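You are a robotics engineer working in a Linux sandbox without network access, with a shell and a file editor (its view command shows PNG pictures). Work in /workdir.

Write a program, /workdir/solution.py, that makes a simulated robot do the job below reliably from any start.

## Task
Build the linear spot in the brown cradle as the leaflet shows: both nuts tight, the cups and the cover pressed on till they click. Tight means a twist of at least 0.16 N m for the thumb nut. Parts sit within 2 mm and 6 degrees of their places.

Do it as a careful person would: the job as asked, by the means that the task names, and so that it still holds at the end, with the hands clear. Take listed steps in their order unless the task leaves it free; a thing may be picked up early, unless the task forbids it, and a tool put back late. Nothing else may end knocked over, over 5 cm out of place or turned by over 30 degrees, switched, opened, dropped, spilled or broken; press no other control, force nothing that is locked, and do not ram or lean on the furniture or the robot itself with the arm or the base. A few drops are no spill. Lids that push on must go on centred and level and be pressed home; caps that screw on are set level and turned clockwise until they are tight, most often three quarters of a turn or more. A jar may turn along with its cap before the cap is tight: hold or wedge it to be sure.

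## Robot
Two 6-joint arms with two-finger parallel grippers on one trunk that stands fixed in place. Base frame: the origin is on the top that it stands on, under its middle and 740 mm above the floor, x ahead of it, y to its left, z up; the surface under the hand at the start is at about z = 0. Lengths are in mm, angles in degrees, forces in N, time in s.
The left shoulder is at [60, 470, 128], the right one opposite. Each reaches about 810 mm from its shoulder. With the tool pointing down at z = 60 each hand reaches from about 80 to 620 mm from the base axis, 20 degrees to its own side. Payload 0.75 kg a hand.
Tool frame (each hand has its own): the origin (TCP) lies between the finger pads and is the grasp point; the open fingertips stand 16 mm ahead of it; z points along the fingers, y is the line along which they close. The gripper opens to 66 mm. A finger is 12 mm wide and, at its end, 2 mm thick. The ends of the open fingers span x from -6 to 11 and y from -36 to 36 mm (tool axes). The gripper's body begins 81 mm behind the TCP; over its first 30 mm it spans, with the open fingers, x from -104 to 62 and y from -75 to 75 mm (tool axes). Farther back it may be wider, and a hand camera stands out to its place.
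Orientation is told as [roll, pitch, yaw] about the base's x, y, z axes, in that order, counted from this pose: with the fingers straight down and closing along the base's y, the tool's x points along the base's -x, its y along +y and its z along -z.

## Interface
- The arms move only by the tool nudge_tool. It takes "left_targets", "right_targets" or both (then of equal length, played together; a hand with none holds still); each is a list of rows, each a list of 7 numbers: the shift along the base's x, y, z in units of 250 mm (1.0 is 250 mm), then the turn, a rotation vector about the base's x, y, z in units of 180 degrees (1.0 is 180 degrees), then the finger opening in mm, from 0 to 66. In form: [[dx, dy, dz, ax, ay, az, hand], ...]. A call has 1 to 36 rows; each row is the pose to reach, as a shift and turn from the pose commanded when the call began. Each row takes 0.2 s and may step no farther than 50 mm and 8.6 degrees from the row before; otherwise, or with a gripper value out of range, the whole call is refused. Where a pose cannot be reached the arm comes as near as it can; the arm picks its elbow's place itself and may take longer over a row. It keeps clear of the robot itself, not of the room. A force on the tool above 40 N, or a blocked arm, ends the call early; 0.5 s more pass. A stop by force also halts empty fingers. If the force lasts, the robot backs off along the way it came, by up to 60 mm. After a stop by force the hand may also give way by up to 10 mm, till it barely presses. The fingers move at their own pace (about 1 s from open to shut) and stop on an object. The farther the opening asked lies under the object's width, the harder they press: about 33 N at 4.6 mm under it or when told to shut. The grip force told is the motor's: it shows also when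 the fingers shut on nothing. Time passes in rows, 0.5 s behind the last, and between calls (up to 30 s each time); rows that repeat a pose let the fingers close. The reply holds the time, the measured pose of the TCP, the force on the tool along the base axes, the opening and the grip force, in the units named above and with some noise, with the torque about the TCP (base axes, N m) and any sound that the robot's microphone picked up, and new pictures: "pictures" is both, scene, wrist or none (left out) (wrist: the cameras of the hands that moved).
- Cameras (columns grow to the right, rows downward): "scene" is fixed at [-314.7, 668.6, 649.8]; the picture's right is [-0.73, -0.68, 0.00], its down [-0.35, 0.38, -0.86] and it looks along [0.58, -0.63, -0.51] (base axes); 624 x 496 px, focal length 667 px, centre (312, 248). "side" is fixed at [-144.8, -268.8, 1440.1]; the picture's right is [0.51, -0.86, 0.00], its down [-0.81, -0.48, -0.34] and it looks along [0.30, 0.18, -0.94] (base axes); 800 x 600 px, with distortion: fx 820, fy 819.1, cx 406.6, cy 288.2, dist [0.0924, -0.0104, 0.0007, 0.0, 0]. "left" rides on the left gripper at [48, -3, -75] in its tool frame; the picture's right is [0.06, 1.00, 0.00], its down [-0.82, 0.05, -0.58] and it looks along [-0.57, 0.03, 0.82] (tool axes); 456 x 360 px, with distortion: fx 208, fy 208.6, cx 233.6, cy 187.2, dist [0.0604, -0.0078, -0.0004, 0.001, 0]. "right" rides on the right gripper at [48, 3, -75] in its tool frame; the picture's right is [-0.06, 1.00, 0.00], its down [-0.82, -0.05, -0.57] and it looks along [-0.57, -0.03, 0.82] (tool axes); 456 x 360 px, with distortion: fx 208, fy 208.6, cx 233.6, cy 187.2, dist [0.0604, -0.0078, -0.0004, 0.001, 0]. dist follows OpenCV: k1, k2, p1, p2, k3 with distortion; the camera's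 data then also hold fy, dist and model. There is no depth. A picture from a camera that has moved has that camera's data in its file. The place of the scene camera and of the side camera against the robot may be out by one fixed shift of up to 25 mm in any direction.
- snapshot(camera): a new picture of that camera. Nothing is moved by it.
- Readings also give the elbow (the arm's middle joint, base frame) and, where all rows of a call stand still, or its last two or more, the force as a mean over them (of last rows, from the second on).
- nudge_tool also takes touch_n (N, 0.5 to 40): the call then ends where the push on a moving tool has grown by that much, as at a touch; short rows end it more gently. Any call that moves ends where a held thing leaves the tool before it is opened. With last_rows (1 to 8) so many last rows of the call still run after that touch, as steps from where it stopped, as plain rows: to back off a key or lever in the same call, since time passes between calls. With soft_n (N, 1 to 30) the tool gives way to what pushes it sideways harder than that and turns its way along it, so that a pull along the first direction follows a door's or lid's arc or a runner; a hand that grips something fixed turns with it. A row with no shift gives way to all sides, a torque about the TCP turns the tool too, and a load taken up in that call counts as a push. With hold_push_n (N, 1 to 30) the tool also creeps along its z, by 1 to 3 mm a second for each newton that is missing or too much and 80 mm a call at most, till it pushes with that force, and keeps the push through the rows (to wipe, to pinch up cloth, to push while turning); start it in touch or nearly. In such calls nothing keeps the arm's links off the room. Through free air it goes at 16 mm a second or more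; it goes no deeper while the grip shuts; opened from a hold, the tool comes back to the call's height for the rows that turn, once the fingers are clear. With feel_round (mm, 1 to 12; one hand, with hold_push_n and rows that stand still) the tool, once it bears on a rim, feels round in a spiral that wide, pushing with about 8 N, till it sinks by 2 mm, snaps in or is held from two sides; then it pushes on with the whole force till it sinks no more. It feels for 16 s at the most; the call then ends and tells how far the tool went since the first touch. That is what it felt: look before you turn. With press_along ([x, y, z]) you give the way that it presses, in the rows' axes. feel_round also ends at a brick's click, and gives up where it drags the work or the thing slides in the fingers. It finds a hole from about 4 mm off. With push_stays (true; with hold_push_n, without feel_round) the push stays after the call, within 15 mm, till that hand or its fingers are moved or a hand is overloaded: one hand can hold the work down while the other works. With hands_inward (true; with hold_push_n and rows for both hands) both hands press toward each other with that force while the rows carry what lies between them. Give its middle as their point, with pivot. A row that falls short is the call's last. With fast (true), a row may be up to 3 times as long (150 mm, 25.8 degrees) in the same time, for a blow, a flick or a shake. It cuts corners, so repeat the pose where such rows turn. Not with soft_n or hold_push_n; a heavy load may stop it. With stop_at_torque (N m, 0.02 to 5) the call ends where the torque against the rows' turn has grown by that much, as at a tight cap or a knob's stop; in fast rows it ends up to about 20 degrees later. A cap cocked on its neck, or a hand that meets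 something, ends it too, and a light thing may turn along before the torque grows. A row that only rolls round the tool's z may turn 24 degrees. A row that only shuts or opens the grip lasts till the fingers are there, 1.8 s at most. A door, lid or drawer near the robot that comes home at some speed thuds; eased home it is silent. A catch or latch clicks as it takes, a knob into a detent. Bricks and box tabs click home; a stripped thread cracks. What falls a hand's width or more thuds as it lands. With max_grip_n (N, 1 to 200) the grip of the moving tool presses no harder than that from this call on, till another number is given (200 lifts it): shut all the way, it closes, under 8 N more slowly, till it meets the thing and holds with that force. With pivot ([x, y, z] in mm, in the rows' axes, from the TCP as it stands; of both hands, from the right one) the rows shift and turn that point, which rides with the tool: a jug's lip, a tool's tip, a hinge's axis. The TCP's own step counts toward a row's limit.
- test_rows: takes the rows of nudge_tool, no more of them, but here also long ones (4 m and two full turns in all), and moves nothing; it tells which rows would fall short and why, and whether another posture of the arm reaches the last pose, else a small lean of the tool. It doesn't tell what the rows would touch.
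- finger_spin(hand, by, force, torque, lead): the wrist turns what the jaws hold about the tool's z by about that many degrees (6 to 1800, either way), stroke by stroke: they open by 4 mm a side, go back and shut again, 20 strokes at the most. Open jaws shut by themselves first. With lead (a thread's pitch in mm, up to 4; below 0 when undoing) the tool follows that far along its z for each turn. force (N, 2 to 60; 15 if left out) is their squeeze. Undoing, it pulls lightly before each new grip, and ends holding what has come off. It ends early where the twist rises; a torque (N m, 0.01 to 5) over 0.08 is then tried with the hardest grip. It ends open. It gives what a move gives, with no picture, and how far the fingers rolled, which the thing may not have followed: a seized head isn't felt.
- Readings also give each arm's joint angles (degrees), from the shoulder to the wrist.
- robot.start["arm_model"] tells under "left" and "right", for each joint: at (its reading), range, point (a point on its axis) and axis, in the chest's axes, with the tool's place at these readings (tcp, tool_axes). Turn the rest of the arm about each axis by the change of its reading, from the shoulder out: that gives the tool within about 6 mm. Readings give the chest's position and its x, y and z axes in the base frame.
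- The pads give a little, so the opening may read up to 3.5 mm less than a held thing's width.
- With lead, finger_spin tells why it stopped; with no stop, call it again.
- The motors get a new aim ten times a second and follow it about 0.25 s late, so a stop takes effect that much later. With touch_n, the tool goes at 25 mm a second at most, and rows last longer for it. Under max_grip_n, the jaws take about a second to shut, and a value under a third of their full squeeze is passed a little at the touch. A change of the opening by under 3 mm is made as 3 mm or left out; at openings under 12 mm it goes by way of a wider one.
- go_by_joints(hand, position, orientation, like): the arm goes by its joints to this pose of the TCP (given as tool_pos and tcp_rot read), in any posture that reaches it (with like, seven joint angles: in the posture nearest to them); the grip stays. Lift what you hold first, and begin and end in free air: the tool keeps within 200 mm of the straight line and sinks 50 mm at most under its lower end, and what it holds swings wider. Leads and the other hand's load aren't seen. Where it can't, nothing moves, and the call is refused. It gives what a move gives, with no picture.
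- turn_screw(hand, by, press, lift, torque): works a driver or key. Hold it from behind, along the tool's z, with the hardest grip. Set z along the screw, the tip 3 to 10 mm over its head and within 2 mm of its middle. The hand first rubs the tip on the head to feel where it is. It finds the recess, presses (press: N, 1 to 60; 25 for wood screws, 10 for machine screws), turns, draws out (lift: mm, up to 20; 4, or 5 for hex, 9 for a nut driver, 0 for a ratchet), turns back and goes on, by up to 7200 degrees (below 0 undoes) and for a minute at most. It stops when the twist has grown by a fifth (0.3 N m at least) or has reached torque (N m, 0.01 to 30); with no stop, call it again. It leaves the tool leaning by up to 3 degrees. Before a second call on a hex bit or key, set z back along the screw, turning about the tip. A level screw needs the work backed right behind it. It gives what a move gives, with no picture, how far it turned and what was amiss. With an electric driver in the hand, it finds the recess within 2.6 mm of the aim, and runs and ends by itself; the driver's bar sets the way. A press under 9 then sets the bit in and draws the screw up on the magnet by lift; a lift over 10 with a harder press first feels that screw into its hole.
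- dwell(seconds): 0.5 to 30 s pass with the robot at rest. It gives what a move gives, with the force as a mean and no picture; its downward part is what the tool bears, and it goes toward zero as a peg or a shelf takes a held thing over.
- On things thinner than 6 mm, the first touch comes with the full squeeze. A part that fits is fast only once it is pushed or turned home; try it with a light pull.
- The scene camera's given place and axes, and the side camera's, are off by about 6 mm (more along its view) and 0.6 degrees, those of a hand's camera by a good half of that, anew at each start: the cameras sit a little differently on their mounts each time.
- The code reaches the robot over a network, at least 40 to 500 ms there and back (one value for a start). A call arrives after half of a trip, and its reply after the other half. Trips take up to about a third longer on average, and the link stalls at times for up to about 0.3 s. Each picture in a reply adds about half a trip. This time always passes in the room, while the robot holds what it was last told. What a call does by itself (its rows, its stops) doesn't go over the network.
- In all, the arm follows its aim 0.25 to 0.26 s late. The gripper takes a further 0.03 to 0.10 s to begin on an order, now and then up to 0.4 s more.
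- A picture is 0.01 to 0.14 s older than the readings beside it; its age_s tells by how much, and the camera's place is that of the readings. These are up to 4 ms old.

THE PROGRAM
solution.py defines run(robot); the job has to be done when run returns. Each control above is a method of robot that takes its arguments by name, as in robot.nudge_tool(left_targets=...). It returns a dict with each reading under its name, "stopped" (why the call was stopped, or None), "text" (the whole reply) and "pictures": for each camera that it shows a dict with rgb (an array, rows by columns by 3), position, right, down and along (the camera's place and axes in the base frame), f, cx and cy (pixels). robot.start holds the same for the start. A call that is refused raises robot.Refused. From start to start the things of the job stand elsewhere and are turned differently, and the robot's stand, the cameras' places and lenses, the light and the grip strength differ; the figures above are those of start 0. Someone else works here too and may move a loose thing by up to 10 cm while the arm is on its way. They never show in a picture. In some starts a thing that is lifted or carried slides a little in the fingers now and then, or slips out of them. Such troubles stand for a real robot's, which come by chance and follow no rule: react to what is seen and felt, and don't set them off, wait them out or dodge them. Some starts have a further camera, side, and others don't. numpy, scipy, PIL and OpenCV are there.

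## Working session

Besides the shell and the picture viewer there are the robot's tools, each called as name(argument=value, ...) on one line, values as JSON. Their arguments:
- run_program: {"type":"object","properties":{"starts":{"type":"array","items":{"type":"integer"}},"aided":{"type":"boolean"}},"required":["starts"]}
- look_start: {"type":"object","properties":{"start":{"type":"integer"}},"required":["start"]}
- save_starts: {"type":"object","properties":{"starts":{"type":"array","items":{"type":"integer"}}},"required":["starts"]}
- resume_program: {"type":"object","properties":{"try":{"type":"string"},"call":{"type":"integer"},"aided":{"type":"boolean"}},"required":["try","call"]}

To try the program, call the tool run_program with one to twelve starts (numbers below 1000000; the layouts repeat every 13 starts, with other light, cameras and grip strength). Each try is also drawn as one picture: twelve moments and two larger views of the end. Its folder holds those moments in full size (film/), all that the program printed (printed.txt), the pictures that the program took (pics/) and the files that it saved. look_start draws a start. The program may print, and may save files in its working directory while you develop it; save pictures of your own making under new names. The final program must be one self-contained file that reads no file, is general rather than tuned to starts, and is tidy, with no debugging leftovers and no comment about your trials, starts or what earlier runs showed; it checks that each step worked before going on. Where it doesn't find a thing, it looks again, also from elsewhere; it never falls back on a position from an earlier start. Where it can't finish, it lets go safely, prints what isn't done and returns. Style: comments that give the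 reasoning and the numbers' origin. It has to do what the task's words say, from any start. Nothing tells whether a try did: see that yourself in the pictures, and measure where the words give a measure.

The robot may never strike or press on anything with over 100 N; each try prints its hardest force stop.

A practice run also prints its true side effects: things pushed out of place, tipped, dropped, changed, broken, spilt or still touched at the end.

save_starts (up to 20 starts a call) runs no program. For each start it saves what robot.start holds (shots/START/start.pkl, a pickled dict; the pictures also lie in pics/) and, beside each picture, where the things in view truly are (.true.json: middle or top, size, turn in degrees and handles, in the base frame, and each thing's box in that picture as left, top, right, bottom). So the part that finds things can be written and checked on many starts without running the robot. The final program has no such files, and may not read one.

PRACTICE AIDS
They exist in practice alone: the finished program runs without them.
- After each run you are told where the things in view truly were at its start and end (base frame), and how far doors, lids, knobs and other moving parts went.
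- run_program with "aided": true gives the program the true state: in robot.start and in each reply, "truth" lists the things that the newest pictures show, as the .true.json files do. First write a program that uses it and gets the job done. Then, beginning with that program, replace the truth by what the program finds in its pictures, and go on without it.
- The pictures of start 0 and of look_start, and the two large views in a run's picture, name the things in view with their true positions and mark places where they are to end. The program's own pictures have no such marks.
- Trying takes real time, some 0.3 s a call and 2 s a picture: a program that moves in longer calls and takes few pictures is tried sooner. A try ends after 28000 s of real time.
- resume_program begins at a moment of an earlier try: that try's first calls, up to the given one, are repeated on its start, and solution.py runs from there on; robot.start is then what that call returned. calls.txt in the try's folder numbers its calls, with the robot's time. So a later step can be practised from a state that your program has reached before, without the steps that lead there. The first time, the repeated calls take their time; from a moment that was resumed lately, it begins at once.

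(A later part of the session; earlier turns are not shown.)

```bash
cd /workdir/dev; cat src/c_arm.py src/d_parts.py src/e_calib.py
```

```text
# --------------------------------------------------------------------------------------
# The arm's geometry. Link lengths are those that reproduce the pose readings from the joint
# readings. The true arm differs from the read one by 18 constant errors, fitted anew in each run.
# --------------------------------------------------------------------------------------
UPPER_ARM, FOREARM, HAND = np.array([59.55, 0.0, 300.0]), 300.0, 199.75
LINKS = (('z', shift(0)), ('y', shift(0)), ('y', shift(UPPER_ARM)),
         ('z', shift(0)), ('y', shift(0, 0, FOREARM)), ('z', shift(0, 0, HAND)))
FINGERS_DOWN = np.diag([-1.0, 1.0, -1.0, 1.0])
# Standard errors before any picture: shoulder pose, joint zeros, camera mount (task's figures).
ARM_DOUBT = np.r_[2, 2, 3, np.array([0.4, 0.4, 0.2, 1, 1, 1, 3, 3, 3]) * DEG, 4, 4, 4, [0.3 * DEG] * 3]

# A finger's outline, triangulated from the hand's camera (tool axes; y from the pad outward).
BLADE = np.array([(7.3, 2.2, 17.3), (7.3, 0.2, 17.3), (-2.3, 0.2, 16.5), (-20, 4.7, -40),
                  (-26, 6.3, -60), (25, 8, -50), (21, 21, -40)])
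KNUCKLE = np.array([(20.5, 12, -36), (20.5, 45, -36), (25, 8, -50), (-26, 6.3, -60), (-26, 90, -60)])
# Balls (x, y, z, radius) that fill the gripper's body as the task gives it: rail, camera, housing, wrist.
BODY = np.array([(0, -52, -98, 27), (0, 0, -100, 36), (0, 52, -98, 27), (44, 0, -92, 20), (-45, 0, -108, 30),
                 (-78, 0, -108, 31), (-70, 0, -138, 33), (0, 0, -145, 45), (0, 0, -190, 45)], float)
GLOBE = unit([(x, y, z) for x in range(-2, 3) for y in range(-2, 3) for z in range(-2, 3) if x or y or z])


def moved(pose, balls):
    return np.c_[carry(pose, balls[:, :3]), balls[:, 3]]


def finger_hulls(opening):
    """Blade and knuckle of each finger, with points along the edges since the lens bends them."""
    part = np.linspace(0, 1, 8)[:, None, None, None]
    hulls = [(corners + (0, opening / 2, 0)) * (1, sign, 1) for sign in (1, -1) for corners in (BLADE, KNUCKLE)]
    return [(hull[:, None] * part + hull[None] * (1 - part)).reshape(-1, 3) for hull in hulls]


def hand_balls(opening):
    """The blades' three long edges as points, the knuckles and the body as balls."""
    part = np.array([0, 0.1, 0.2, 0.35, 0.5, 0.7, 1])[:, None]
    finger = np.vstack([BLADE[a] + part * (BLADE[b] - BLADE[a]) for a, b in ((0, 6), (1, 5), (2, 3))])
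    finger = np.vstack([np.c_[finger, np.zeros(len(finger))], (0, 22, -58, 24)]) + (0, opening / 2, 0, 0)
    return np.vstack([finger, finger * (1, -1, 1, 1), BODY])


def arm_balls(frames):
    """Base column, upper arm and forearm."""
    shoulder, elbow, wrist = (frames[joint][:3, 3] for joint in (1, 2, 4))
    links = ((shoulder * (1, 1, 0), shoulder, 80, 3), (shoulder, elbow, 62, 6), (elbow, wrist, 45, 7))
    return np.vstack([np.c_[np.linspace(a, b, count), np.full(count, radius)] for a, b, radius, count in links])


class Kinematics:
    def __init__(self, side, start):
        self.side = side
        self.sign = 1 if side == 'left' else -1
        self.shoulder = np.array([60.0, 470.0 * self.sign, 128.0])
        self.errors = np.zeros(18)
        self.other = self.table_colour = None
        self.mount = inverse(self.read_pose(start)) @ Picture(start['pictures'][side]).told

    def read_pose(self, reply):
        pose = shift(np.array(reply[self.side + '_tool_pos'], float))
        pose[:3, :3] = Rotation.from_euler('xyz', reply[self.side + '_tcp_rot'], degrees=True).as_matrix()
        return pose @ FINGERS_DOWN

    def read_angles(self, reply, pose=None):
        """The joint readings are rounded to 0.1 degree, so the finer pose reading sharpens them.
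        The third reading is a dummy joint; the left arm counts its upright axes backward."""
        angles = np.array(reply[self.side + '_joint angles'], float)[[0, 1, 3, 4, 5, 6]] * DEG
        angles = angles * [-self.sign, 1, 1, -self.sign, 1, -self.sign]
        frames = self.chain(angles, False)
        gap = difference(self.read_pose(reply) if pose is None else pose, frames[-1])
        slopes = self.motions(frames, frames[-1][:3, 3])
        weighted = slopes.T @ np.linalg.inv(spread(0.1, 0.05))
        return angles + np.linalg.solve(weighted @ slopes + np.eye(6) / (0.05 * DEG) ** 2, weighted @ gap)

    def chain(self, angles, true=True):
        """The frames of the six joints; the last is the tool's."""
        pose, frames = shift(self.shoulder), []
        if true:
            pose, angles = pose @ from_twist(self.errors[:6]), angles + self.errors[6:12]
        for (axis, link), angle in zip(LINKS, angles):
            pose = pose @ link @ turn(axis, angle)
            frames.append(pose)
        return frames

    def angles_for(self, tool, true=True):
        """Joint readings at which the tool has that pose, elbow up."""
        base = shift(self.shoulder) @ from_twist(self.errors[:6] * true)
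        tool = inverse(base) @ tool
        wrist = carry(tool, (0, 0, -HAND))
        upper, crook = np.linalg.norm(UPPER_ARM), math.atan2(UPPER_ARM[0], UPPER_ARM[2])
        bend = math.acos(np.clip((wrist @ wrist - upper ** 2 - FOREARM ** 2) / (2 * upper * FOREARM), -1, 1))
        waist = math.atan2(wrist[1], wrist[0])
        lean = (math.atan2(math.hypot(*wrist[:2]), wrist[2]) - crook
                - math.atan2(FOREARM * math.sin(bend), upper + FOREARM * math.cos(bend)))
        rest = inverse(turn('z', waist) @ turn('y', lean + bend + crook)) @ tool
        angles = np.array([waist, lean, bend + crook, math.atan2(rest[1, 2], rest[0, 2]),
                           math.acos(np.clip(rest[2, 2], -1, 1)), math.atan2(rest[2, 1], -rest[2, 0])])
        return wrap(angles - self.errors[6:12] * true)

    @staticmethod
    def motions(frames, point):
        """For a unit of each joint (columns): the shift of a point on the hand, and the turn."""
        axes = np.array([frame[:3, 2 if axis == 'z' else 1] for frame, (axis, _) in zip(frames, LINKS)])
        return np.c_[np.cross(axes, point - np.array(frames)[:, :3, 3]), axes].T

    def camera_on_tool(self):
        return self.mount @ from_twist(self.errors[12:])

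    def camera_motions(self, angles):
        """The twist of the hand's camera (base axes) for a unit of each of the 18 errors."""
        frames = self.chain(angles)
        return np.c_[adjoint(shift(self.shoulder)), self.motions(frames, np.zeros(3)),
                     adjoint(frames[-1] @ self.camera_on_tool())]


class HandPicture(Picture):
    """A picture by a hand's camera. It keeps the readings, so that its pose follows the calibration."""

    def __init__(self, arm, reply):
        super().__init__(reply['pictures'][arm.side])
        read = arm.read_pose(reply)
        read[:3, :3] = (self.told @ inverse(arm.mount))[:3, :3]             # told with more digits
        self.arm, self.angles = arm, arm.read_angles(reply, read)
        self.readings = {name: value for name, value in reply.items() if name != 'pictures'}
        self.place()
        self.mask_robot()

    def place(self):
        self.tool = self.arm.chain(self.angles)[-1]
        self.pose = self.tool @ self.arm.camera_on_tool()

    def mask_robot(self):
        """Hides the own fingers and the other arm. An uncalibrated mount is up to 14 pixels off."""
        margin = 2 if self.arm.errors.any() else 14
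        self.clear[:] = True
        for hull in finger_hulls(self.readings[self.arm.side + '_grip_width']):
            self.mask(carry(inverse(self.arm.camera_on_tool()), hull), margin)
        other = self.arm.other
        frames = other.chain(other.read_angles(self.readings))
        for hull in finger_hulls(self.readings[other.side + '_grip_width'])[::2]:
            self.mask(carry(inverse(self.pose) @ frames[-1], hull), margin)
        for *centre, radius in np.vstack([arm_balls(frames), moved(frames[-1], BODY)]):
            self.mask(carry(inverse(self.pose), centre) + radius * GLOBE, 0)

    def likeness(self, kind):
        """0 to 1 for each pixel: how much its colour, set against the table's, is that of a kind."""
        smooth = cv2.GaussianBlur(self.rgb, (0, 0), 0.7)
        red, green, blue = cv2.split(np.log((smooth + 5) / (self.arm.table_colour + 5)).astype(np.float32))
        mean, width = TINTS[kind]
        square = sum(((value - m) / w) ** 2 for value, m, w in zip((green, red - green, green - blue), mean, width))
        return 1 / (1 + square ** 2)


# --------------------------------------------------------------------------------------
# The parts. Sizes were measured in close pictures. Each frame has its origin at the middle of
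# the underside and its x along the part.
# --------------------------------------------------------------------------------------
PLATE_TOP = 10.0


def plate_shape(top, foot):
    return Shape().box(-145, 145, -40, 50, 0, PLATE_TOP, 2.0, top=top, foot=foot, upright=0)


def with_stops(shape):
    def stop(half, inner, outer):
        block = Shape().line((-half, outer, 18), (half, outer, 18), (0, -6, 0), (0, 0, -8))
        for x in (-half, half):
            block.line((x, inner, 18), (x, outer, 18), (-x, 0, 0), (0, 0, -8))
        return block.solid(-half, half, inner, outer, PLATE_TOP, 18)

    for angle in (0, math.pi):
        shape.join(stop(14, 115.5, 121.5), turn('z', angle + math.pi / 2))
        for x in (-85, 85):
            shape.join(stop(12, 20.5, 26.5), turn('z', angle) @ shift(x))
    return shape


def with_letters(shape):
    """The straight strokes of the print on the plate."""
    for x in (69.02, 61.19, 57.78, 51.86, 48.40, 30.49, 9.18, -11.64, -48.02, -56.53, -64.35):
        for side in (-0.92, 0.92):
            shape.line((x + side, 37, PLATE_TOP), (x + side, 45.8, PLATE_TOP), (-2 * side, 0, 0), (4 * side, 0, 0), 0, 0.5)
    bars = {45.8: ((64, 70), (42.5, 49), (-54.3, -47.5), (-62.3, -56), (-70.2, -64)),
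            37.0: ((42.7, 49), (-15.5, -8), (-54, -47.5), (3.5, 9.5), (25, 31), (-32.5, -27))}
    for y, spans in bars.items():
        inward = 1.5 * np.sign(41.4 - y)
        for x0, x1 in spans:
            shape.line((x0, y, PLATE_TOP), (x1, y, PLATE_TOP), (0, inward, 0), (0, -3 * inward, 0))
    return shape


STUDS, CELLS, TABS = (-98, 98), (-64, -32, 0, 32, 64), (-127.2, 127.2)


def sink_shape():
    """The fins hide the foot's edge. The studs' tapered tips, the ledges and the tabs have little contrast."""
    shape = Shape().box(-113, 113, -17.8, 17.8, 0, 29.7, foot=0, upright=0.3)
    for stud, angle in zip(STUDS, (0, math.pi)):
        shape.post(stud, 0, 2.5, 30, 52.5, top=0, foot=0.2)
        end = Shape().box(110, 135.2, -11, 11, 11.5, 14.5, top=0.3, foot=0, upright=0)
        shape.join(end.box(126, 128.5, -5.8, 5.8, 14.5, 29, top=0.5, foot=0, upright=0.5), turn('z', angle))
    return shape


def drilled(shape, places, radius, height, weight=1.0):
    """The lower rim shows through a hole, which the solid would hide: only the upper one counts."""
    for x in places:
        shape.ring((x, 0, height), radius, 5, -height, 0, weight)
    return shape


def strip_shape():
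    shape = drilled(Shape().box(-110, 110, -15, 15, 0, 1.6, foot=0), STUDS, 3.75, 1.6)
    for x in CELLS:
        shape.outline_of(x - 4, x + 4, -4, 4, 2.4, -2, -0.8, 0, 0.3)
    return shape


def cup_shape():
    shape = Shape().ring((0, 0, 20), 13.8, -1.8, -20).ring((0, 0, 0), 13.8, -3.5, 20, 0, 0.5)
    shape.ring((0, 0, 20), 12.0, 1.8, -20, 0, 0.3)
    return shape.post(0, 0, 13.8, 0, 20, top=0, foot=0)


def clip_shape():
    """The frame is that of the orange body; the wire loop points along +x."""
    shape = Shape().box(-6.4, 6.4, -11, 11, 0, 16, 0.4)
    return shape.outline_of(-2.1, 2.1, -6.6, 6.6, 16, 4, -16).solid(6.4, 33, -7.5, 7.5, 1, 3)


SHAPES = {
    'cradle': with_letters(with_stops(plate_shape(0.15, 0))),      # the bevel blurs the outline
    'rails': Shape().box(229, 241, -62, 62, 0, 14).box(369, 381, -62, 62, 0, 14),    # in the cradle's frame
    'leaflet': Shape().box(0, 2, -211, 211, 0, 298, top=0.5, foot=1.0, upright=1.0),
    'sink': sink_shape(),
    'bar': drilled(Shape().box(-110, 110, -15, 15, 0, 4), STUDS, 3.7, 4),
    'strip': strip_shape(),
    'carrier': drilled(drilled(Shape().box(-110, 110, -16, 16, 0, 8), STUDS, 3.5, 8), CELLS, 8.34, 8),
    'nut': drilled(Shape().post(0, 0, 11.0, 0, 14), [0], 3.2, 14),
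    'lens': Shape().post(0, 0, 10.3, 6, 15).post(0, 0, 7.6, 0, 6, top=0, foot=0.3, wall=0.3),
    'cup': cup_shape(),
    'clip': clip_shape(),
    'cover': drilled(Shape().box(-116.5, 116.5, -21.5, 21.5, 0, 38, 0.5), CELLS, 14.7, 38),
}
# The leaflet is an A3 board; its frame lies in its lower edge, with z up its face and x behind it.
LEAFLET_LEAN, LEAFLET_FOOT = 30.3 * DEG, 4.4
SIZES = {'sink': (226, 36, 30), 'bar': (220, 30, 4), 'strip': (220, 30, 1.6), 'carrier': (220, 32, 8),
         'nut': (22, 22, 14), 'lens': (20.6, 20.6, 15), 'cup': (27.6, 27.6, 20), 'clip': (12.8, 22, 16),
         'cover': (233, 43, 38), 'cradle': (290, 90, PLATE_TOP)}
ROUND, FLAT = ('nut', 'lens', 'cup'), ('bar', 'strip', 'carrier')
# Colour against the table's, in logarithms (brightness, red over green, green over blue): the
# mean and the spread. Metal and gloss vary much in brightness.
TINTS = {'cradle': ((-0.35, 0.40, 0.24), (0.35, 0.13, 0.13)), 'sink': ((0.0, 0.11, -0.09), (0.8, 0.11, 0.075)),
         'bar': ((0.05, 0.50, 0.44), (0.7, 0.2, 0.16)), 'strip': ((0.07, -0.50, 0.32), (0.5, 0.28, 0.2)),
         'carrier': ((0.65, 0.09, 0.02), (0.3, 0.12, 0.1)), 'nut': ((0.15, 0.30, 0.95), (0.8, 0.22, 0.4)),
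         'lens': ((0.47, 0.06, -0.05), (0.25, 0.1, 0.08)), 'cup': ((-1.8, 0.04, 0.0), (1.2, 0.3, 0.3)),
         'clip': ((-0.05, 0.66, 0.38), (0.6, 0.25, 0.3)), 'cover': ((0.62, 0.08, -0.02), (0.35, 0.12, 0.1))}


class Thing:
    def __init__(self, kind, pose, score=1.0):
        self.kind, self.pose, self.score, self.shape = kind, pose, score, SHAPES[kind]


def gather(things, weight=0.0):
    shape = Shape()
    for thing in things:
        shape.join(thing.shape, thing.pose, weight)
    return shape


# --------------------------------------------------------------------------------------
# Calibration: the cradle and the parts lie level on the table, so pictures of them from many
# postures give both their places and each arm's errors.
# --------------------------------------------------------------------------------------
def plate_only(picture, cradle):
    """The picture reduced to the wooden patches on the plate's expected place, without stops,
    letters and thin rails."""
    patch = (cv2.GaussianBlur(picture.likeness('cradle'), (0, 0), 1.0) > 0.3).astype(np.uint8)
    outlines = cv2.findContours(cv2.morphologyEx(patch, cv2.MORPH_CLOSE, disc(4)),
                                cv2.RETR_EXTERNAL, cv2.CHAIN_APPROX_SIMPLE)[0]
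    cv2.drawContours(patch, outlines, -1, 1, -1)
    labels = cv2.connectedComponents(cv2.morphologyEx(patch, cv2.MORPH_OPEN, disc(8)))[1]
    plate = [(x, y, PLATE_TOP) for x in range(-120, 121, 10) for y in (-20, 5, 30)]
    pixels = picture.project(carry(inverse(picture.pose) @ cradle.pose, plate))
    column, row = np.round(pixels[picture.shows(pixels)]).astype(int).T
    votes = np.bincount(labels[row, column], minlength=2)[1:]
    patch = np.isin(labels, 1 + np.nonzero(votes > 2)[0]).astype(np.float32)
    plain = copy.copy(picture)
    plain.rgb = np.dstack([cv2.GaussianBlur(patch, (0, 0), 1.0) * 200] * 3)
    return plain


def calibrate(arms, pictures, cradle):
    """Uncalibrated, the cradle is up to 40 pixels off. Its patch, then its outline and stops, bring
    it within the 3 pixels in which no stroke of the print is mistaken for its neighbour."""
    for reaches in ((50, 30, 20, 10), (15, 8, 5)):
        adjust(arms, [(plate_only(picture, cradle), cradle, plate_shape(1, 1)) for picture in pictures], reaches)
        for picture in pictures:
            picture.place()
            picture.mask_robot()
    adjust(arms, [(picture, cradle, with_stops(plate_shape(1, 0))) for picture in pictures], (9, 6, 4, 2.5))
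    return adjust(arms, [(picture, cradle, cradle.shape) for picture in pictures], (2.5, 1.5, 1.5))


def adjust(arms, sightings, reaches):
    """Gauss-Newton on the arms' errors and on each thing's x, y and yaw. A sighting is a picture,
    a thing and the shape to look for. Gives the share of the edges that were found."""
    things = list(dict.fromkeys(thing for _, thing, _ in sightings))
    pictures = dict.fromkeys(picture for picture, _, _ in sightings)
    weak = np.r_[ARM_DOUBT, ARM_DOUBT, [100, 100, 1] * len(things)] ** -2.0
    for reach in reaches:
        marks = [(Marks(picture, inverse(picture.pose) @ thing.pose, shape), thing) for picture, thing, shape in sightings]
        marks = [(mark, thing) for mark, thing in marks if len(mark.points)]
        for mark, _ in marks:
            mark.search(reach + 1)
        for scale in np.geomspace(reach * 0.7, max(0.6, reach * 0.3), 4):
            normal, found = np.diag(weak), 0.0
            pull = -weak * np.r_[arms[0].errors, arms[1].errors, np.zeros(3 * len(things))]
            for mark, thing in marks:
                picture, to_thing = mark.picture, adjoint(inverse(thing.pose))
                info, push, fitting = mark.evidence(inverse(picture.pose) @ thing.pose, scale)
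                # A picture is no better than its pose reading, however many edges it shows.
                at_tool = to_thing @ adjoint(picture.tool)
                soften = np.linalg.inv(np.eye(6) + info @ at_tool @ spread(0.12, 0.03) @ at_tool.T)
                slopes = np.zeros((6, len(weak)))
                first = 18 * arms.index(picture.arm)
                slopes[:, first:first + 18] = -to_thing @ picture.arm.camera_motions(picture.angles)
                slopes[[0, 1, 5], 36 + 3 * things.index(thing) + np.arange(3)] = 1
                normal += slopes.T @ soften @ info @ slopes
                pull += slopes.T @ soften @ push
                found += fitting
            step = np.linalg.solve(normal, pull)
            arms[0].errors += step[:18]
            arms[1].errors += step[18:36]
            for thing, change in zip(things, step[36:].reshape(-1, 3)):
                thing.pose = thing.pose @ lying(*change)
            for picture in pictures:
                picture.place()
    return found / max(1.0, sum(mark.weights.sum() for mark, _ in marks))
```

```bash
cd /workdir/dev; cat src/g_find.py src/h_plan.py
```

```text
# --------------------------------------------------------------------------------------
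# Finding things: colour proposes places in a view from above, the fit of the edges decides.
# --------------------------------------------------------------------------------------
class TopView:
    CELL = 2.0

    def __init__(self, pictures, low=(-80, -660), high=(760, 660)):
        self.pictures = pictures
        self.grid = np.dstack(np.meshgrid(*map(np.arange, low, high, [self.CELL] * 2), indexing='ij'))

    def likeness(self, kind, height):
        """The pictures' mean on a level plane, with near and steep views counting most."""
        points = np.dstack([self.grid, np.full(self.grid.shape[:2], height)])
        total, weights = np.zeros(points.shape[:2]), np.full(points.shape[:2], 1e-4)
        for picture in self.pictures:
            near = np.linalg.norm(self.grid - picture.pose[:2, 3], axis=2) < 450
            if near.any():
                rows, columns = np.nonzero(near)
                window = np.s_[rows.min():rows.max() + 1, columns.min():columns.max() + 1]
                local = carry(inverse(picture.pose), points[window])
                pixels = picture.project(local)
                weight = picture.shows(pixels) * ((picture.pose[2, 3] - height) * 200 / (local ** 2).sum(2)) ** 2
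                total[window] += weight * picture.sample(pixels, picture.likeness(kind))
                weights[window] += weight
        return (total / weights).astype(np.float32)

    def peaks(self, image, length, width, count, is_round=False, allowed=True):
        """The best places for a patch that is filled, and empty for 8 mm around it."""
        half = int((math.hypot(length, width) / 2 + 12) / self.CELL)
        offsets = np.dstack(np.mgrid[-half:half + 1, -half:half + 1]) * self.CELL
        yaws = [0.0] if is_round else np.arange(0, 180, 3 if length > 100 else 15) * DEG
        best, best_yaw = np.full(image.shape, -1.0), np.zeros(image.shape)
        for yaw in yaws:
            local = np.abs(offsets @ turn('z', yaw)[:2, :2])
            out = np.linalg.norm(local, axis=2) - width / 2 if is_round else (local - (length / 2, width / 2)).max(2)
            inside, around = out < 0, (out > 2) & (out < 10)
            response = cv2.filter2D(image, -1, inside / inside.sum() - 0.8 * around / around.sum())
            best_yaw[response > best] = yaw
            best = np.maximum(best, response)
        best *= allowed
        found = []
        for _ in range(count):
            at = np.unravel_index(best.argmax(), best.shape)
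            if best[at] > 0.08:
                found.append((float(best[at]), lying(*self.grid[at], best_yaw[at])))
            best[np.linalg.norm(self.grid - self.grid[at], axis=2) < max(18, 0.6 * width)] = 0
        return found

    def cradle(self):
        """The plate's middle is 5 mm off the cradle's origin; its lettered side faces the robot."""
        for _, pose in self.peaks(self.likeness('cradle', PLATE_TOP), *SIZES['cradle'][:2], 1):
            return pose @ turn('z', math.pi * (pose[0, 1] > 0)) @ shift(0, -5)

    def leaflet(self):
        """Its lower edge is the only straight one of 420 mm with white behind and table before it."""
        white = cv2.morphologyEx(self.likeness('cover', LEAFLET_FOOT), cv2.MORPH_CLOSE, disc(4))
        offsets = np.dstack(np.mgrid[-50:51, -115:116]) * self.CELL
        found = []
        for yaw in np.arange(-20, 21, 2) * DEG:
            x, y = np.moveaxis(offsets @ turn('z', yaw)[:2, :2], 2, 0)
            inside = (np.abs(y) < 211) & (x > 0) & (x < 20)
            around = (np.abs(y) < 228) & (x > -16) & (x < 20) & ~inside
            response = cv2.filter2D(white, -1, inside / inside.sum() - around / around.sum())
            at = np.unravel_index(response.argmax(), response.shape)
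            found.append((response[at], *self.grid[at], yaw))
        return lying(*max(found)[1:], LEAFLET_FOOT) @ turn('y', LEAFLET_LEAN)

    def parts(self, kind, count, known):
        """Up to so many parts of a kind, outside the known solids. Flat ones may lie on the rails
        or, tilted, half on them."""
        length, width, height = SIZES[kind]
        found = []
        for level in (0.0, 14.0) if kind in FLAT else (0.0,):
            image = self.likeness(kind, level + height * (0.6 if kind == 'cup' else 1))
            for colour, pose in self.peaks(image, length, width, count + 8, kind in ROUND):
                if known.distance(carry(pose, (0, 0, level + height * 0.6))) > min(width, height) * 0.3:
                    thing = self.fitted(kind, shift(0, 0, level) @ pose, known)
                    found.append((thing.score * min(1.0, colour / 0.4) ** 0.5, thing))
        things = []
        for merit, thing in sorted(found, key=lambda entry: -entry[0]):
            if length > 100 and merit > 0.3 and not things:
                # Colour says little about the place along a long part.
                thing = max((self.fitted(kind, thing.pose @ shift(x), known) for x in range(-24, 25, 8)),
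                            key=lambda other: other.score)
            apart = all(np.linalg.norm(thing.pose[:2, 3] - other.pose[:2, 3]) > 0.8 * width for other in things)
            if apart and len(things) < count and merit > 0.3 and thing.score > 0.62:
                things.append(thing)
        return things

    def fitted(self, kind, guess, known):
        views = views_of(self.pictures, guess)
        doubt = spread((4, 4, 5), (2, 4, 2)) if SIZES[kind][0] > 100 else spread((4, 4, 2), (1, 1, 10))
        fit = Fit(views, SHAPES[kind], guess, doubt, (7, 4, 2.5, 1.5), known)
        pose = loop_outward(views, fit.pose) if kind == 'clip' else fit.pose
        return Thing(kind, pose, fit.score * min(1.0, fit.count / 30))


def views_of(pictures, pose, count=7):
    """The nearest pictures that show a place, each with its camera's pose."""
    shown = [picture for picture in pictures
             if picture.shows(picture.project(carry(inverse(picture.pose) @ pose, [(-10, 0, 5), (10, 0, 5)]))).any()]
    shown.sort(key=lambda picture: np.linalg.norm(picture.pose[:3, 3] - pose[:3, 3]))
    return [(picture, picture.pose) for picture in shown[:count]]


def loop_outward(views, pose):
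    """A clip's body is the same both ways round. The wire shows as a line, dark or bright,
    against the table 2 mm to either side of it."""
    wires = np.array([[[(x, side * y, 2.0) for x in range(14, 31, 2)] for y in np.arange(3.5, 10.6, 0.5)] for side in (1, -1)])

    def contrast(guess):
        lines = [0.0]
        for picture, camera in views:
            for wire in wires:
                pixels = picture.project(carry(inverse(camera) @ guess, wire))
                seen = picture.shows(pixels).all(0) & ~SHAPES['clip'].hides(wire[7] + UP * 2, (inverse(guess) @ camera)[:3, 3])
                if seen.sum() > 3:
                    across = picture.sample(pixels).mean(2)[:, seen].mean(1)
                    one, middle, two = across[:-8], across[4:-4], across[8:]
                    lines.append(np.maximum(np.minimum(one, two) - middle, middle - np.maximum(one, two)).max())
        return np.mean(lines)

    return max(pose, pose @ turn('z', math.pi), key=contrast)


# --------------------------------------------------------------------------------------
# Planning: what stands in the way, and how to reach, see and carry things past it.
# --------------------------------------------------------------------------------------
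TIP = np.array([2.5, 0.0, 17.0])        # the middle of the fingers' ends, in the tool's axes
APPROACH = 30.0                         # the straight way down to a grasp, clear of a small part
# The mast, and each arm's foot plate and column, as the pictures show them.
ROBOT = Shape().solid(-55, 55, -55, 55, 0, 900, True)
for _y in (-470, 470):
    ROBOT.solid(-40, 160, _y - 100, _y + 100, 0, 22, True).solid(-20, 140, _y - 80, _y + 80, 0, 200, True)
# The height of the fingertips over a part's underside. They stay above what it is set on.
GRIP_HEIGHTS = {'sink': 14, 'bar': 0.8, 'strip': 0.0, 'carrier': 2, 'nut': 2.5, 'lens': 7.8, 'cup': 7, 'clip': 5, 'cover': 20}


def outline_balls(kind):
    """Points on a part's hull, for its way past other things."""
    length, width, height = SIZES[kind]
    ends = {'sink': (-135, 135), 'clip': (-6.4, 33)}.get(kind, (-length / 2, length / 2))
    along = np.linspace(*ends, 2 + int(length / 25))
    return np.array([(x, y, z, 0) for x in along for y in (-width / 2, width / 2) for z in (0, height)])


def turns_of(kind):
    """The turns that leave a part as it is."""
    return [turn('z', angle * DEG) for angle in range(0, 360, 15 if kind in ROUND else 360 if kind == 'clip' else 180)]


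def grasps_of(thing, to_fit):
    """Tool poses in the part's frame, each with a cost. The pads stay upright; the tool leans only
    along them. Its tip's edge is level at 5 degrees. A nut to be fitted has to be on the roll axis."""
    kind, height = thing.kind, GRIP_HEIGHTS[thing.kind]
    if kind == 'nut' and to_fit:
        return [(0.0, hand_pose((0, 0, height + TIP[2]), 0.0))]
    if kind in ('bar', 'strip') and thing.pose[2, 3] > 5:
        height = -2.0
    offsets = (0, -15, 15, -30, 30) if SIZES[kind][0] > 100 else (0,)
    return [(abs(tilt - 5) / 12 + (offset / (12 if kind in ('sink', 'bar') else 20)) ** 2,
             shift(offset, 0, height + 0.07 * abs(tilt - 5)) @ hand_pose((0, 0, 0), heading, tilt * DEG) @ shift(-TIP))
            for tilt in (-19, -11, -3, 5, 13, 21, 29) for offset in offsets
            for heading in ((0.0, math.pi) if kind == 'clip' else (0.0,))]


class Transfer:
    """One arm's way to take a part from one pose to another without letting go."""

    def __init__(self, cost, arm, grasp, source, goal, gap):
        self.cost, self.arm, self.grasp, self.source, self.goal, self.gap = cost, arm, grasp, source, goal, gap


class Room:
    def __init__(self, arms):
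        self.arms = arms
        self.fixed, self.built, self.loose = [], [], []

    def things(self, without=None):
        return [thing for thing in self.fixed + self.built + self.loose if thing is not without]

    def solids(self, without=None):
        shape = gather(self.things(without)).join(ROBOT, weight=0)
        for cradle in self.fixed[:1]:
            shape.join(Shape().solid(-145, 145, -40, 50, 0, PLATE_TOP), cradle.pose, 0)
        return shape

    @staticmethod
    def clearance(solids, poses, balls, others=None):
        """For each tool pose, the least gap from its balls to the solids and to the other balls."""
        poses = np.array(poses)
        centres = np.einsum('nij,mj->nmi', poses[:, :3, :3], balls[:, :3]) + poses[:, None, :3, 3]
        gaps = solids.distance(centres)
        for *centre, radius in () if others is None else others:
            gaps = np.minimum(gaps, np.linalg.norm(centres - centre, axis=2) - radius - 15)
        return (gaps - balls[:, 3]).min(1)

    @staticmethod
    def balls_of(arm):
        frames = arm.chain(arm.angles)
        balls = hand_balls(arm.opening) if arm.held is None else np.vstack([hand_balls(arm.width), arm.held_balls()])
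        return np.vstack([moved(frames[-1], balls), arm_balls(frames)[3:]])

    def best_turns(self, arm, thing, grasps, pose, gaps, rise):
        """For each grasp, the cheapest of the part's equal turns at a pose: cost, pose, finger gap."""
        solids = self.solids(thing)
        options = [(index, pose @ spin) for index in range(len(grasps)) for spin in turns_of(thing.kind)]
        strains = [max(arm.strain(shift(0, 0, z) @ at @ grasps[index][1], 2) for z in (0, rise)) for index, at in options]
        options = [(strain, *option) for strain, option in zip(strains, options) if strain < math.inf]
        best = [(math.inf, None, 0)] * len(grasps)
        for gap in gaps if options else ():
            tools = [at @ grasps[index][1] for _, index, at in options]
            balls = hand_balls(SIZES[thing.kind][1] + 2 * gap)
            fingers = self.clearance(solids, tools, balls[balls[:, 3] == 0])
            body = self.clearance(solids, tools, balls[balls[:, 3] > 0])
            for (strain, index, at), finger, bulk in zip(options, fingers, body):
                cost = strain + (gaps[0] - gap) / 3 + max(0, 7 - finger) ** 2 / 10 + max(0, 25 - bulk) ** 2 / 50
                if finger > -1.0 and bulk > 6 and cost < best[index][0]:
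                    best[index] = (cost, at, gap)
        return best

    def transfers(self, things, goals, rise, to_fit=True):
        """The cheapest direct transfer, or None, for each part (rows) and goal (columns)."""
        table = [[None] * len(goals) for _ in things]
        for arm in self.arms:
            grasps = grasps_of(things[0], to_fit)
            places = [self.best_turns(arm, things[0], grasps, goal, (3.0,), rise) for goal in goals]
            for row, thing in zip(table, things):
                picks = self.best_turns(arm, thing, grasps, thing.pose, (9.0, 6.0, 3.5), APPROACH)
                for column, place in enumerate(places):
                    for (extra, grasp), (pick_cost, source, gap), (cost, goal, _) in zip(grasps, picks, place):
                        cost = extra + pick_cost + 1.5 * cost
                        if cost < (row[column].cost if row[column] else math.inf):
                            row[column] = Transfer(cost, arm, grasp, source, goal, gap)
        return table

    def free_spots(self, thing):
        """Places on the table with room round the part, nearest first to both shoulders."""
        solids, outline = self.solids(thing), outline_balls(thing.kind) + (0, 0, 0, 0)
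        spots = [lying(x, y, yaw * DEG) for x in range(100, 480, 15) for y in range(-450, 451, 15)
                 for yaw in ((0,) if thing.kind in ROUND else range(0, 360, 45))]
        gaps = self.clearance(solids, spots, outline)
        costs = [max(np.linalg.norm(spot[:2, 3] - arm.shoulder[:2]) for arm in self.arms) + 6 * max(0, 35 - gap)
                 for spot, gap in zip(spots, gaps)]
        return [spots[index] for index in np.argsort(costs) if gaps[index] > 15]

    def detour(self, thing, goal, rise):
        """A transfer to a place on the table from which a direct one is possible."""
        tried = []
        for spot in self.free_spots(thing):
            if len(tried) < 40 and all(np.abs(spot - other).max() > 0.1 and (
                    np.linalg.norm(spot[:2, 3] - other[:2, 3]) > 40 or abs(wrap(yaw_of(spot) - yaw_of(other))) > 0.1) for other in tried):
                tried.append(spot)
        there = self.transfers([thing], tried, APPROACH, False)[0]
        onward = self.transfers([Thing(thing.kind, spot) for spot in tried], [goal], rise)
        options = [(first.cost + second.cost, index) for index, (first, (second,)) in enumerate(zip(there, onward)) if first and second]
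        if not options:
            raise Trouble('neither arm can bring the %s to its place' % thing.kind)
        return there[min(options)[1]]

    def route(self, arm, goal, opening):
        """Poses from where the hand is to a goal: up, across and down. The way is as low as the
        things allow, so that what slips out does not fall far."""
        balls = hand_balls(max(opening, arm.width))
        if arm.held is not None:
            balls = np.vstack([hand_balls(arm.width), arm.held_balls()])
        solids, others, start = self.solids(arm.held), self.balls_of(arm.other), arm.tool
        ends = self.clearance(solids, [start, goal], balls, others)
        depth = start[2, 3] - moved(start, balls)[:, 2].min()
        best = (-math.inf, None)
        for height in (28, 48, 70, 95, 125, 160, 200):
            up, over = arm.raised(start, height + depth), arm.raised(goal, height + depth)
            middle = (arm.polar(up) + arm.polar(over)) / 2
            for radius in (None, 400, 300):
                stops = [up, over] if radius is None else [up, arm.from_polar(np.r_[middle[0], radius, middle[2:]]), over]
                across = [pose for a, b in zip(stops, stops[1:]) for pose in arm.path(b, a, 12)]
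                legs = (arm.path(up, start, 12), across, arm.path(goal, over, 12))
                if any(arm.strain(pose, -3) == math.inf for leg in legs for pose in leg[::2]):
                    continue
                needed = (min(10, ends[0] - 2), min(10, ends.max()), min(10, ends[1] - 2))
                margin = min(self.clearance(solids, leg, balls, others).min() - need for leg, need in zip(legs, needed))
                if margin > best[0]:
                    stops = [start, *stops, goal]
                    best = (margin, [pose for a, b in zip(stops, stops[1:]) if np.abs(a - b).max() > 0.01
                                     for pose in arm.path(b, a)])
                if margin >= 0:
                    return best[1]
        if best[0] < -6:
            raise Trouble('no free way for the %s arm' % arm.side)
        return best[1]

    def viewpoint(self, arm, target, ways, distance, others=None, seed=0):
        """A tool pose from which the camera sees a point, clear of its own fingers and the other
        hand, as nearly as can be from one of the given directions and at the given distance."""
        others = self.balls_of(arm.other) if others is None else others
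        random, options = np.random.default_rng(seed), []
        for _ in range(2500):
            way = unit(ways[random.integers(len(ways))])
            toward = unit(way + random.normal(0, 0.25, 3))
            away = distance * random.uniform(0.9, 1.5)
            tilt, swing = random.uniform(-15, 45) * DEG, random.uniform(-math.pi, math.pi)
            tool = hand_pose((0, 0, 0), swing, tilt)
            camera = tool @ arm.camera_on_tool()
            x, y, z = -toward @ camera[:3, :3]
            # The part of the picture above the fingers, with a margin for the target's size.
            if z > 0 and abs(x / z) < 0.6 and -0.6 < y / z < -0.28:
                tool[:3, 3] = target + toward * away - camera[:3, 3]
                sight = target + toward * np.linspace(25, away, 12)[:, None]
                hidden = (np.linalg.norm(sight[:, None] - others[:, :3], axis=2) < others[:, 3] + 6).any()
                cost = arm.strain(tool, 3) / 3 + 12 * (1 - way @ toward) + 4 * (away / distance - 1) + abs(x / z)
                if tool[2, 3] > 62 and cost < math.inf and not hidden:
                    options.append((cost, tool))
        options.sort(key=lambda option: option[0])
        gaps = self.clearance(self.solids(), [tool for _, tool in options], hand_balls(66), others) if options else ()
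        return next((tool for (_, tool), gap in zip(options, gaps) if gap > 14), None)
```

```bash
cd /workdir/dev; cat h0.py; echo ------; cat x5.py; echo -----; cat x7.py; echo -----; cat x8.py; echo ----; cat dv.py; echo ---; cat last.py; echo ---; cat x3.py
```

```text
import sys; sys.path.insert(0,'/workdir/dev')
from sol import *
from rec import *
sys.stdout = open('out.txt', 'w', buffering=1)
------
def pick(R,job,kind):
      for attempt in range(4):
        thing,goal,tr=job.choose(kind);direct=tr is not None
        if tr is None:
          t0=time.time();tr=job.room.detour(thing,goal,STEPS[kind][2]-STEPS[kind][1]+17);print('DETOUR',time.time()-t0)
        arm=tr.arm;print(kind,R.n,round(job.link.reply['t']),arm.side,tr.cost,thing.pose[:3,3],tr.goal[:3,3],'tilt',math.degrees(math.acos(-tr.grasp[2,2])),tr.gap)
        try: job.take(thing,tr)
        except Trouble as e:
          print(e);job.travel(arm,shift(0,0,120)@arm.tool,66);job.room.loose.remove(thing);job.room.loose+=TopView([arm.look()]).parts(kind,1,job.room.solids());continue
        if direct:return thing,tr.goal,arm
        job.set_down(arm,tr.goal)
def one(R,job,kind,name):
      R.tag=name
      thing,goal,arm=pick(R,job,kind)
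      w=job.line_up(arm,goal);d=STEPS[kind][2]-STEPS[kind][1]
      R.keep(name+'_hover',(job,arm,goal,w))
      h=job.lower_to(arm,goal,d);h=job.lower_to(arm,goal,d-5)
      if h>d-2: print('BLOCKED');arm.look();arm.other.look();raise Trouble('blocked')
      h=job.lower_to(arm,goal,-1.5 if kind!='nut' else 3)
      if kind=='nut': job.screw_down(arm,goal)
      if kind=='cup':
        R.keep(name+'_on',(job,arm,goal,w))
        for F in (5,10,15,20,25,30):
          r=arm.push((0,0,-F),arm.hold[:3,3],1);print(F,r[arm.side+'_wrist_force'],gap_of(arm.tool@arm.hold,goal),arm.width);arm.relax()
        arm.look();arm.other.look()
      job.release(arm,thing);f=job.inspect(arm,thing,goal,w);thing.pose=lying(*f.pose[:2,3],yaw_of(f.pose),goal[2,3]);job.room.loose.remove(thing);job.room.built.append(thing)
      R.keep(name,job)
import time
def run(robot):
  R,job=restore(robot,'019_start0','lens4')
  for t in job.room.things():t.shape=SHAPES[t.kind]
  try:
    one(R,job,'nut','nut2')
    one(R,job,'cup','cup0')
  except Exception: print(traceback.format_exc())
  finally:R.save()
-----
def pick(R,job,kind):
      for attempt in range(4):
        thing,goal,tr=job.choose(kind);direct=tr is not None
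        if tr is None:
          t0=time.time();tr=job.room.detour(thing,goal,STEPS[kind][2]-STEPS[kind][1]+17);print('DETOUR',time.time()-t0)
        arm=tr.arm;print(kind,R.n,round(job.link.reply['t']),arm.side,tr.cost,thing.pose[:3,3],tr.goal[:3,3],'tilt',math.degrees(math.acos(-tr.grasp[2,2])),tr.gap)
        try: job.take(thing,tr)
        except Trouble as e:
          print(e);job.travel(arm,shift(0,0,120)@arm.tool,66);job.room.loose.remove(thing);job.room.loose+=TopView([arm.look()]).parts(kind,1,job.room.solids());continue
        if direct:return thing,tr.goal,arm
        job.set_down(arm,tr.goal)
def finish(R,job,arm,goal,w,name):
      thing=arm.held
      h=job.lower_to(arm,goal,9)
      for t in (6,4.5,3):
        if h>5.8:h=job.lower_to(arm,goal,t)
      if h>6.5: print('BLOCKED');arm.look();arm.other.look();raise Trouble('blocked')
      job.release(arm,thing,16);arm.look()
      R.keep(name+'_on',(job,arm,thing,goal,w));assert job.press(arm,carry(goal,(0,0,21)),16,np.array([5,0,17.]),5)
      f=job.inspect(arm,thing,goal,w);thing.pose=lying(*f.pose[:2,3],yaw_of(f.pose),goal[2,3]);job.room.loose.remove(thing);job.room.built.append(thing)
      R.keep(name,job)
import time
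def run(robot):
  R,(job,arm,goal,w)=restore(robot,'025_start0','cup1_hover')
  try:
    finish(R,job,arm,goal,w,'cup1')
    for k in range(2,5):
      R.tag=name=f'cup{k}';thing,goal,arm=pick(R,job,'cup');w=job.line_up(arm,goal);R.keep(name+'_hover',(job,arm,goal,w));finish(R,job,arm,goal,w,name)
    for k in range(2):
      R.tag=name=f'clip{k}';thing,goal,arm=pick(R,job,'clip');w=job.line_up(arm,goal);R.keep(name+'_hover',(job,arm,goal,w))
      for h in (15.5,10,5,-1.5):job.lower_to(arm,goal,h)
      arm.look();job.release(arm,thing)
      f=job.inspect(arm,thing,goal,w);thing.pose=lying(*f.pose[:2,3],yaw_of(f.pose),goal[2,3]);job.room.loose.remove(thing);job.room.built.append(thing)
      R.keep(name,job)
  except Exception: print(traceback.format_exc())
  finally:R.save()
-----
def cur(arm): return arm.angles_for(arm.aim,False)
def ramp(a,b,n): return [a+(b-a)*(1-math.cos(math.pi*k/n))/2 for k in range(1,n+1)]
def ok(gap): return math.hypot(*gap[:2])<.3 and abs(gap[2])<.2*DEG
def v0(arm,G,P): return arm.settle(G,.3,P,.2*DEG)
def v1(arm,G,P):
  for _ in range(8):
    angles,(gap,slopes,errors)=arm.angles,arm.offset(G,P);band=arm.band(angles)
    if ok(gap):return True
    change=band**2*(slopes.T@np.linalg.solve((slopes*band**2)@slopes.T,gap))
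    seconds=np.clip(CREEP_TIME*np.abs(change/band)[[0,2,3,4]].max(),1.5,6.0)
    lead=np.clip(change*CREEP_TIME/seconds,-.8*band,.8*band);r=arm.rest(angles)
    arm.command(ramp(cur(arm),r+lead,3)+[r+lead]*(int(seconds/.2)-3)+ramp(r+lead,r,3))
    missed=lead-(arm.angles-angles)*CREEP_TIME/seconds;arm.trim+=np.clip(missed,-band,band)*seconds/(seconds+10)
def v2(arm,G,P):
  for _ in range(25):
    gap,slopes,errors=arm.offset(G,P)
    if ok(gap):return True
    ch=np.r_[0,0,0,np.linalg.solve(slopes[:,3:],gap)];c=cur(arm)
    step=.6*ch+np.sign(ch)*(np.abs(ch)>.04*DEG)*np.array([0,0,0,.02,.02,.06])*DEG
    arm.command(ramp(c,c+step,2+int(np.abs(step).max()/.1/DEG)))
def v3(arm,G,P):
  for k in range(8):
    gap,slopes,errors=arm.offset(G,P)
    if k and ok(gap):return True
    ch=np.r_[0,0,0,np.linalg.solve(slopes[:,3:],gap)];c=cur(arm);t=c+ch*(1 if k==0 else .8);A=np.array([0,0,0,.25,.35,.6])*DEG
    arm.command([t+A*a*(-1)**i for i,a in enumerate(np.linspace(1,.1,8)) for _ in range(2)]+[t])
def l0(arm,h,P): arm.lower(h,P)
def l1(arm,h,P):
  fr=arm.chain(arm.angles);here=carry(fr[-1],P);ch=(h-here[2])/arm.motions(fr,here)[2,1];c=cur(arm);E=np.eye(6)[1]
  to=c+E*(arm.rest(arm.angles)[1]+ch+np.sign(ch)*arm.band(arm.angles)[1]*.9-c[1]);n=int(abs(to-c)[1]/DEG/.08)+2
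  arm.command([c+(to-c)*k/n for k in range(1,n+1)])
def run(robot):
  R,(job,arm,thing,goal,w)=restore(robot,'026_start0','cup4_on');rng=np.random.default_rng(0);P=np.array([2.5,0,17])
  try:
    arm.go(shift(0,0,25)@arm.tool,step=8);T=arm.tool
    for name,T in (('far',T),('mid',hand_pose((330,-110,135),1.0,5*DEG))):
      arm.go(T)
      for vi,(v,l) in enumerate(((v0,l0),(v1,l1),(v2,l1),(v3,l1))):
        out=[];arm.trim[:]=0
        for k in range(6):
          arm.go(shift(*rng.uniform(-6,6,2),12)@T,step=8);arm.go(T,step=6)
          G=shift(0,0,-6)@T;t=job.link.reply['t'];n=R.n;e0=np.hypot(*arm.offset(G,P)[0][:2]);v(arm,G,P);g=arm.offset(G,P)[0];t=job.link.reply['t']-t;n=R.n-n
          l(arm,carry(G,P)[2],P);g2=arm.offset(G,P)[0]
          out.append([e0,t,n,np.hypot(*g[:2]),np.hypot(*g2[:2]),abs(g2[2])/DEG,carry(arm.tool,P)[2]-carry(G,P)[2]])
        out=np.array(out);print(name,vi,'e0 %.1f t %.0f n %.0f'%tuple(out[:,:3].mean(0)),'settled',out[:,3],'lowered',out[:,4],'yaw',out[:,5],'dz',out[:,6])
  except Exception: print(traceback.format_exc())
  finally:R.save()
----
import sys,os,pickle,glob
HERE=os.path.dirname(os.path.abspath(__file__))
PIXEL_MIDDLE=0.5
os.system(HERE+'/mk.sh')
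from sol import *
import rec
from sheet import sheet,pics
import lib0
def draw(pic,seen,shape,k=3,crop=None,cover=None,gamma=1,im=None):
    if im is None: im=cv2.resize((255*(pic.rgb[:,:,::-1]/255)**gamma).astype(np.uint8),None,fx=k,fy=k,interpolation=cv2.INTER_CUBIC)
    m=Marks(pic,seen,shape,cover)
    if len(m.points):
        m.search(3);gap,tr=m.match(seen,.7)
        for p,g,t in zip(m.pixels,gap,tr):
            cv2.circle(im,tuple(np.round(((p+.5)*k-.5)*8).astype(int)),9,(0,255,0) if (abs(g)<.9 and t>.03) else (255,0,255),-1,cv2.LINE_AA,3)
    if crop and len(m.points):
        lo=np.maximum(((m.pixels.min(0)-crop)*k).astype(int),0);hi=((m.pixels.max(0)+crop)*k).astype(int)
        im=im[lo[1]:hi[1],lo[0]:hi[0]]
    return im
def shapefit(make,par,free,obs,its=4,reach=(4,2.5,1.5,1.5),doubt=spread(30,10),tie=None,verbose=True):
    """obs: list of [pic, seen]; fits params 'free' and a pose per picture."""
    par=dict(par)
    for rc in reach:
        sh=make(**par);n=len(free);H=np.eye(n)*1e-2;g=np.zeros(n);tot=0;ss=0
        alt=[make(**{**par,k:par[k]+1e-4}) for k in free]
        for o in obs:
            pic=o[0];d=o[2] if len(o)>2 else doubt
            f=Fit([(pic,np.eye(4))],sh,o[1],d,(rc,));seen=f.pose
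            if len(o)<=2:o[1]=seen
            m=Marks(pic,seen,sh)
            if len(m.points)<10: continue
            m.search(rc+1);gap,tr=m.match(seen,max(.6,rc*.5));A=m.slopes(seen);w=tr*m.weights/.25
            eye=inverse(seen)[:3,3];B=np.zeros((len(gap),n));P0=sh.facing(eye)[0]
            for j,s2 in enumerate(alt):
                P1=s2.facing(eye)[0]
                if P1.shape==P0.shape:B[:,j]=(np.clip((P1-P0)[m.index]/1e-4,-5,5)*A[:,:3]).sum(1)
            AW=A.T*w;pr=np.linalg.inv(d);S=np.linalg.inv(AW@A+pr);C=AW@B
            ga=AW@gap-(pr@to_twist(inverse(o[1])@seen))
            H+=(B.T*w)@B-C.T@S@C;g+=(B.T*w)@gap-C.T@S@ga;tot+=w.sum();ss+=w@gap**2
        dx=np.linalg.solve(H,g)
        for k,d in zip(free,dx):par[k]+=d
    sd=np.sqrt(np.diag(np.linalg.inv(H)))
    if verbose:print('rms %.3f'%np.sqrt(ss/tot),' '.join('%s=%.2f(%.2f)'%(k,par[k],s) for k,s in zip(free,sd)))
    return par
def ortho(pic,seen,x0,x1,y0,y1,z,k):
    gx,gy=np.meshgrid(x0+(np.arange(int((x1-x0)*k))+.5)/k,y1-(np.arange(int((y1-y0)*k))+.5)/k)
    L=carry(seen,np.dstack([gx,gy,gx*0+z]));px=pic.project(L)
    return pic.sample(px),pic.shows(px),L
def grid(im,x0,y1,k,step=10):
    im=np.ascontiguousarray(im)
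    for x in np.arange(np.ceil(x0/step)*step,x0+im.shape[1]/k,step):
        u=int((x-x0)*k);cv2.line(im,(u,0),(u,8),(0,255,255));cv2.putText(im,'%g'%x,(u-8,20),0,.35,(0,255,255))
    for y in np.arange(np.floor(y1/step)*step,y1-im.shape[0]/k,-step):
        v=int((y1-y)*k);cv2.line(im,(0,v),(8,v),(0,255,255));cv2.putText(im,'%g'%y,(10,v+4),0,.35,(0,255,255))
    return im
np.set_printoptions(suppress=True,linewidth=170,precision=2)
class Fake:
    def __init__(s,start):s.start=start
def loadrun(run):
    start,L,*base=pickle.load(open(sorted(glob.glob(f'/workdir/runs/{run}*'))[0]+'/log.pkl','rb'))
    L=[('','',{},{},0)]*(base[0] if base else 0)+L
    A=[Arm(Link(Fake(start)),h) for h in('left','right')];A[0].other,A[1].other=A[::-1]
    return start,L,A
def handpics(L,arms,tags=None):
    V=[]
    for i,(t,n,kw,r,dt) in enumerate(L):
        if tags is None or t in tags or t.split(' ')[0] in tags:
            for a in arms:
                if a.side in (r.get('pictures') or {}) and a.side+'_joint angles' in r:p=HandPicture(a,r);p.tag=t;p.call=i+1;V.append(p)
    return V
def bgr(p,g=1):return (255*(p.rgb[...,::-1]/255)**g).astype(np.uint8)
class Dummy:
    start={};Refused=Exception
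def ck(run,name):return rec.restore(Dummy(),run,name)[1]
import json
NAMES={'heat sink':'sink','copper bar':'bar','led strip':'strip','lens carrier':'carrier','spring clip':'clip','cell lens':'lens','thumb nut':'nut','glare cup':'cup'}
def topose(t):
    k=NAMES.get(t['name'],'cover');P=lying(*t['centre'][:2],t['yaw']*DEG,t['foot_top_z'][0]);return k,P
def truth(s):
    T={}
    for f in glob.glob(f'/workdir/shots/{s%13}/pics/*.true.json'):
        for t in json.load(open(f))['things']:T[(t['name'],*t['centre'])]=t
    return list(T.values())
def survey(s,cals=None):
    start,L,arms=loadrun(f'010_start{s}');E,C=(cals or pickle.load(open(HERE+'/cal12.pkl','rb')))[s]
    for a,e in zip(arms,E):a.errors=e.copy()
    V=handpics(L,arms)
    for a in arms:a.table_colour=np.median([np.median(p.rgb[p.clear],0) for p in V if p.arm is a and p.tag=='survey'],0)
    return arms,C,V
def runpics(run,name):
    st=ck(run,name);job=st[0] if isinstance(st,tuple) else st;start,L,_=loadrun(run);return job,handpics(L,job.arms),L
def zoom(p,P,shape,r=70,k=5,at=(0,0,0),cover=None,g=.7,marks=True):
    seen=inverse(p.pose)@P;c=p.project(carry(seen,at));im=draw(p,seen,shape,k,cover=cover,gamma=g) if marks else cv2.resize(bgr(p,g),None,fx=k,fy=k,interpolation=cv2.INTER_CUBIC)
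    return cv2.getRectSubPix(im,(2*r*k,int(1.5*r*k)),tuple(map(float,(c+.5)*k)))
---
from dv import *
run=sys.argv[1] if len(sys.argv)>1 and sys.argv[1]!='-' else os.path.basename(sorted(glob.glob('/workdir/runs/*'))[-1])
print(run);print(open(sorted(glob.glob(f'/workdir/runs/{run}*'))[0]+'/out.txt').read()[-int(os.environ.get("N",7000)):])
start,L,arms=loadrun(run);V=handpics(L,arms)
if len(sys.argv)>2:V=eval('V['+sys.argv[2]+']') if ':' in sys.argv[2] else [p for p in V if p.call in eval(sys.argv[2])]
if V:sheet([bgr(p,.75)[:300] for p in V[-20:]],'v/a.png',4 if len(V)>4 else 2,1 if len(V)>4 else 2,[f'{p.call} {p.tag}' for p in V[-20:]])
---
def run(robot):
  R,job=restore(robot,'012_start0','survey')
  try:
    for kind in ('sink','bar','strip','carrier'):
      R.tag=kind
      for attempt in range(2):
        thing,goal,tr=job.choose(kind);arm=tr.arm;print(kind,R.n,round(job.link.reply['t']),arm.side,tr.cost,tr.grasp[:3,3],tr.gap)
        try: job.take(thing,tr);break
        except Trouble as e:
          print(e);job.travel(arm,shift(0,0,120)@arm.tool,66);job.room.loose.remove(thing);job.room.loose+=TopView([arm.look()]).parts(kind,1,job.room.solids())
      goal=tr.goal;w=job.line_up(arm,goal);d=STEPS[kind][2]-STEPS[kind][1]
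      R.keep(kind+'_hover',(job,arm,goal,w))
      h=job.lower_to(arm,goal,d);h=job.lower_to(arm,goal,d-5)
      if h>d-2: print('BLOCKED');arm.look();arm.other.look();return
      arm.go(shift(0,0,-1.5)@goal@inverse(arm.hold),step=3);print(' down',gap_of(arm.tool@arm.hold,goal))
      job.release(arm);f=job.inspect(arm,thing,goal,w);thing.pose=lying(*f.pose[:2,3],yaw_of(f.pose),goal[2,3]);job.room.loose.remove(thing);job.room.built.append(thing)
      R.keep(kind,job)
  except Exception: print(traceback.format_exc())
  finally:R.save()
```

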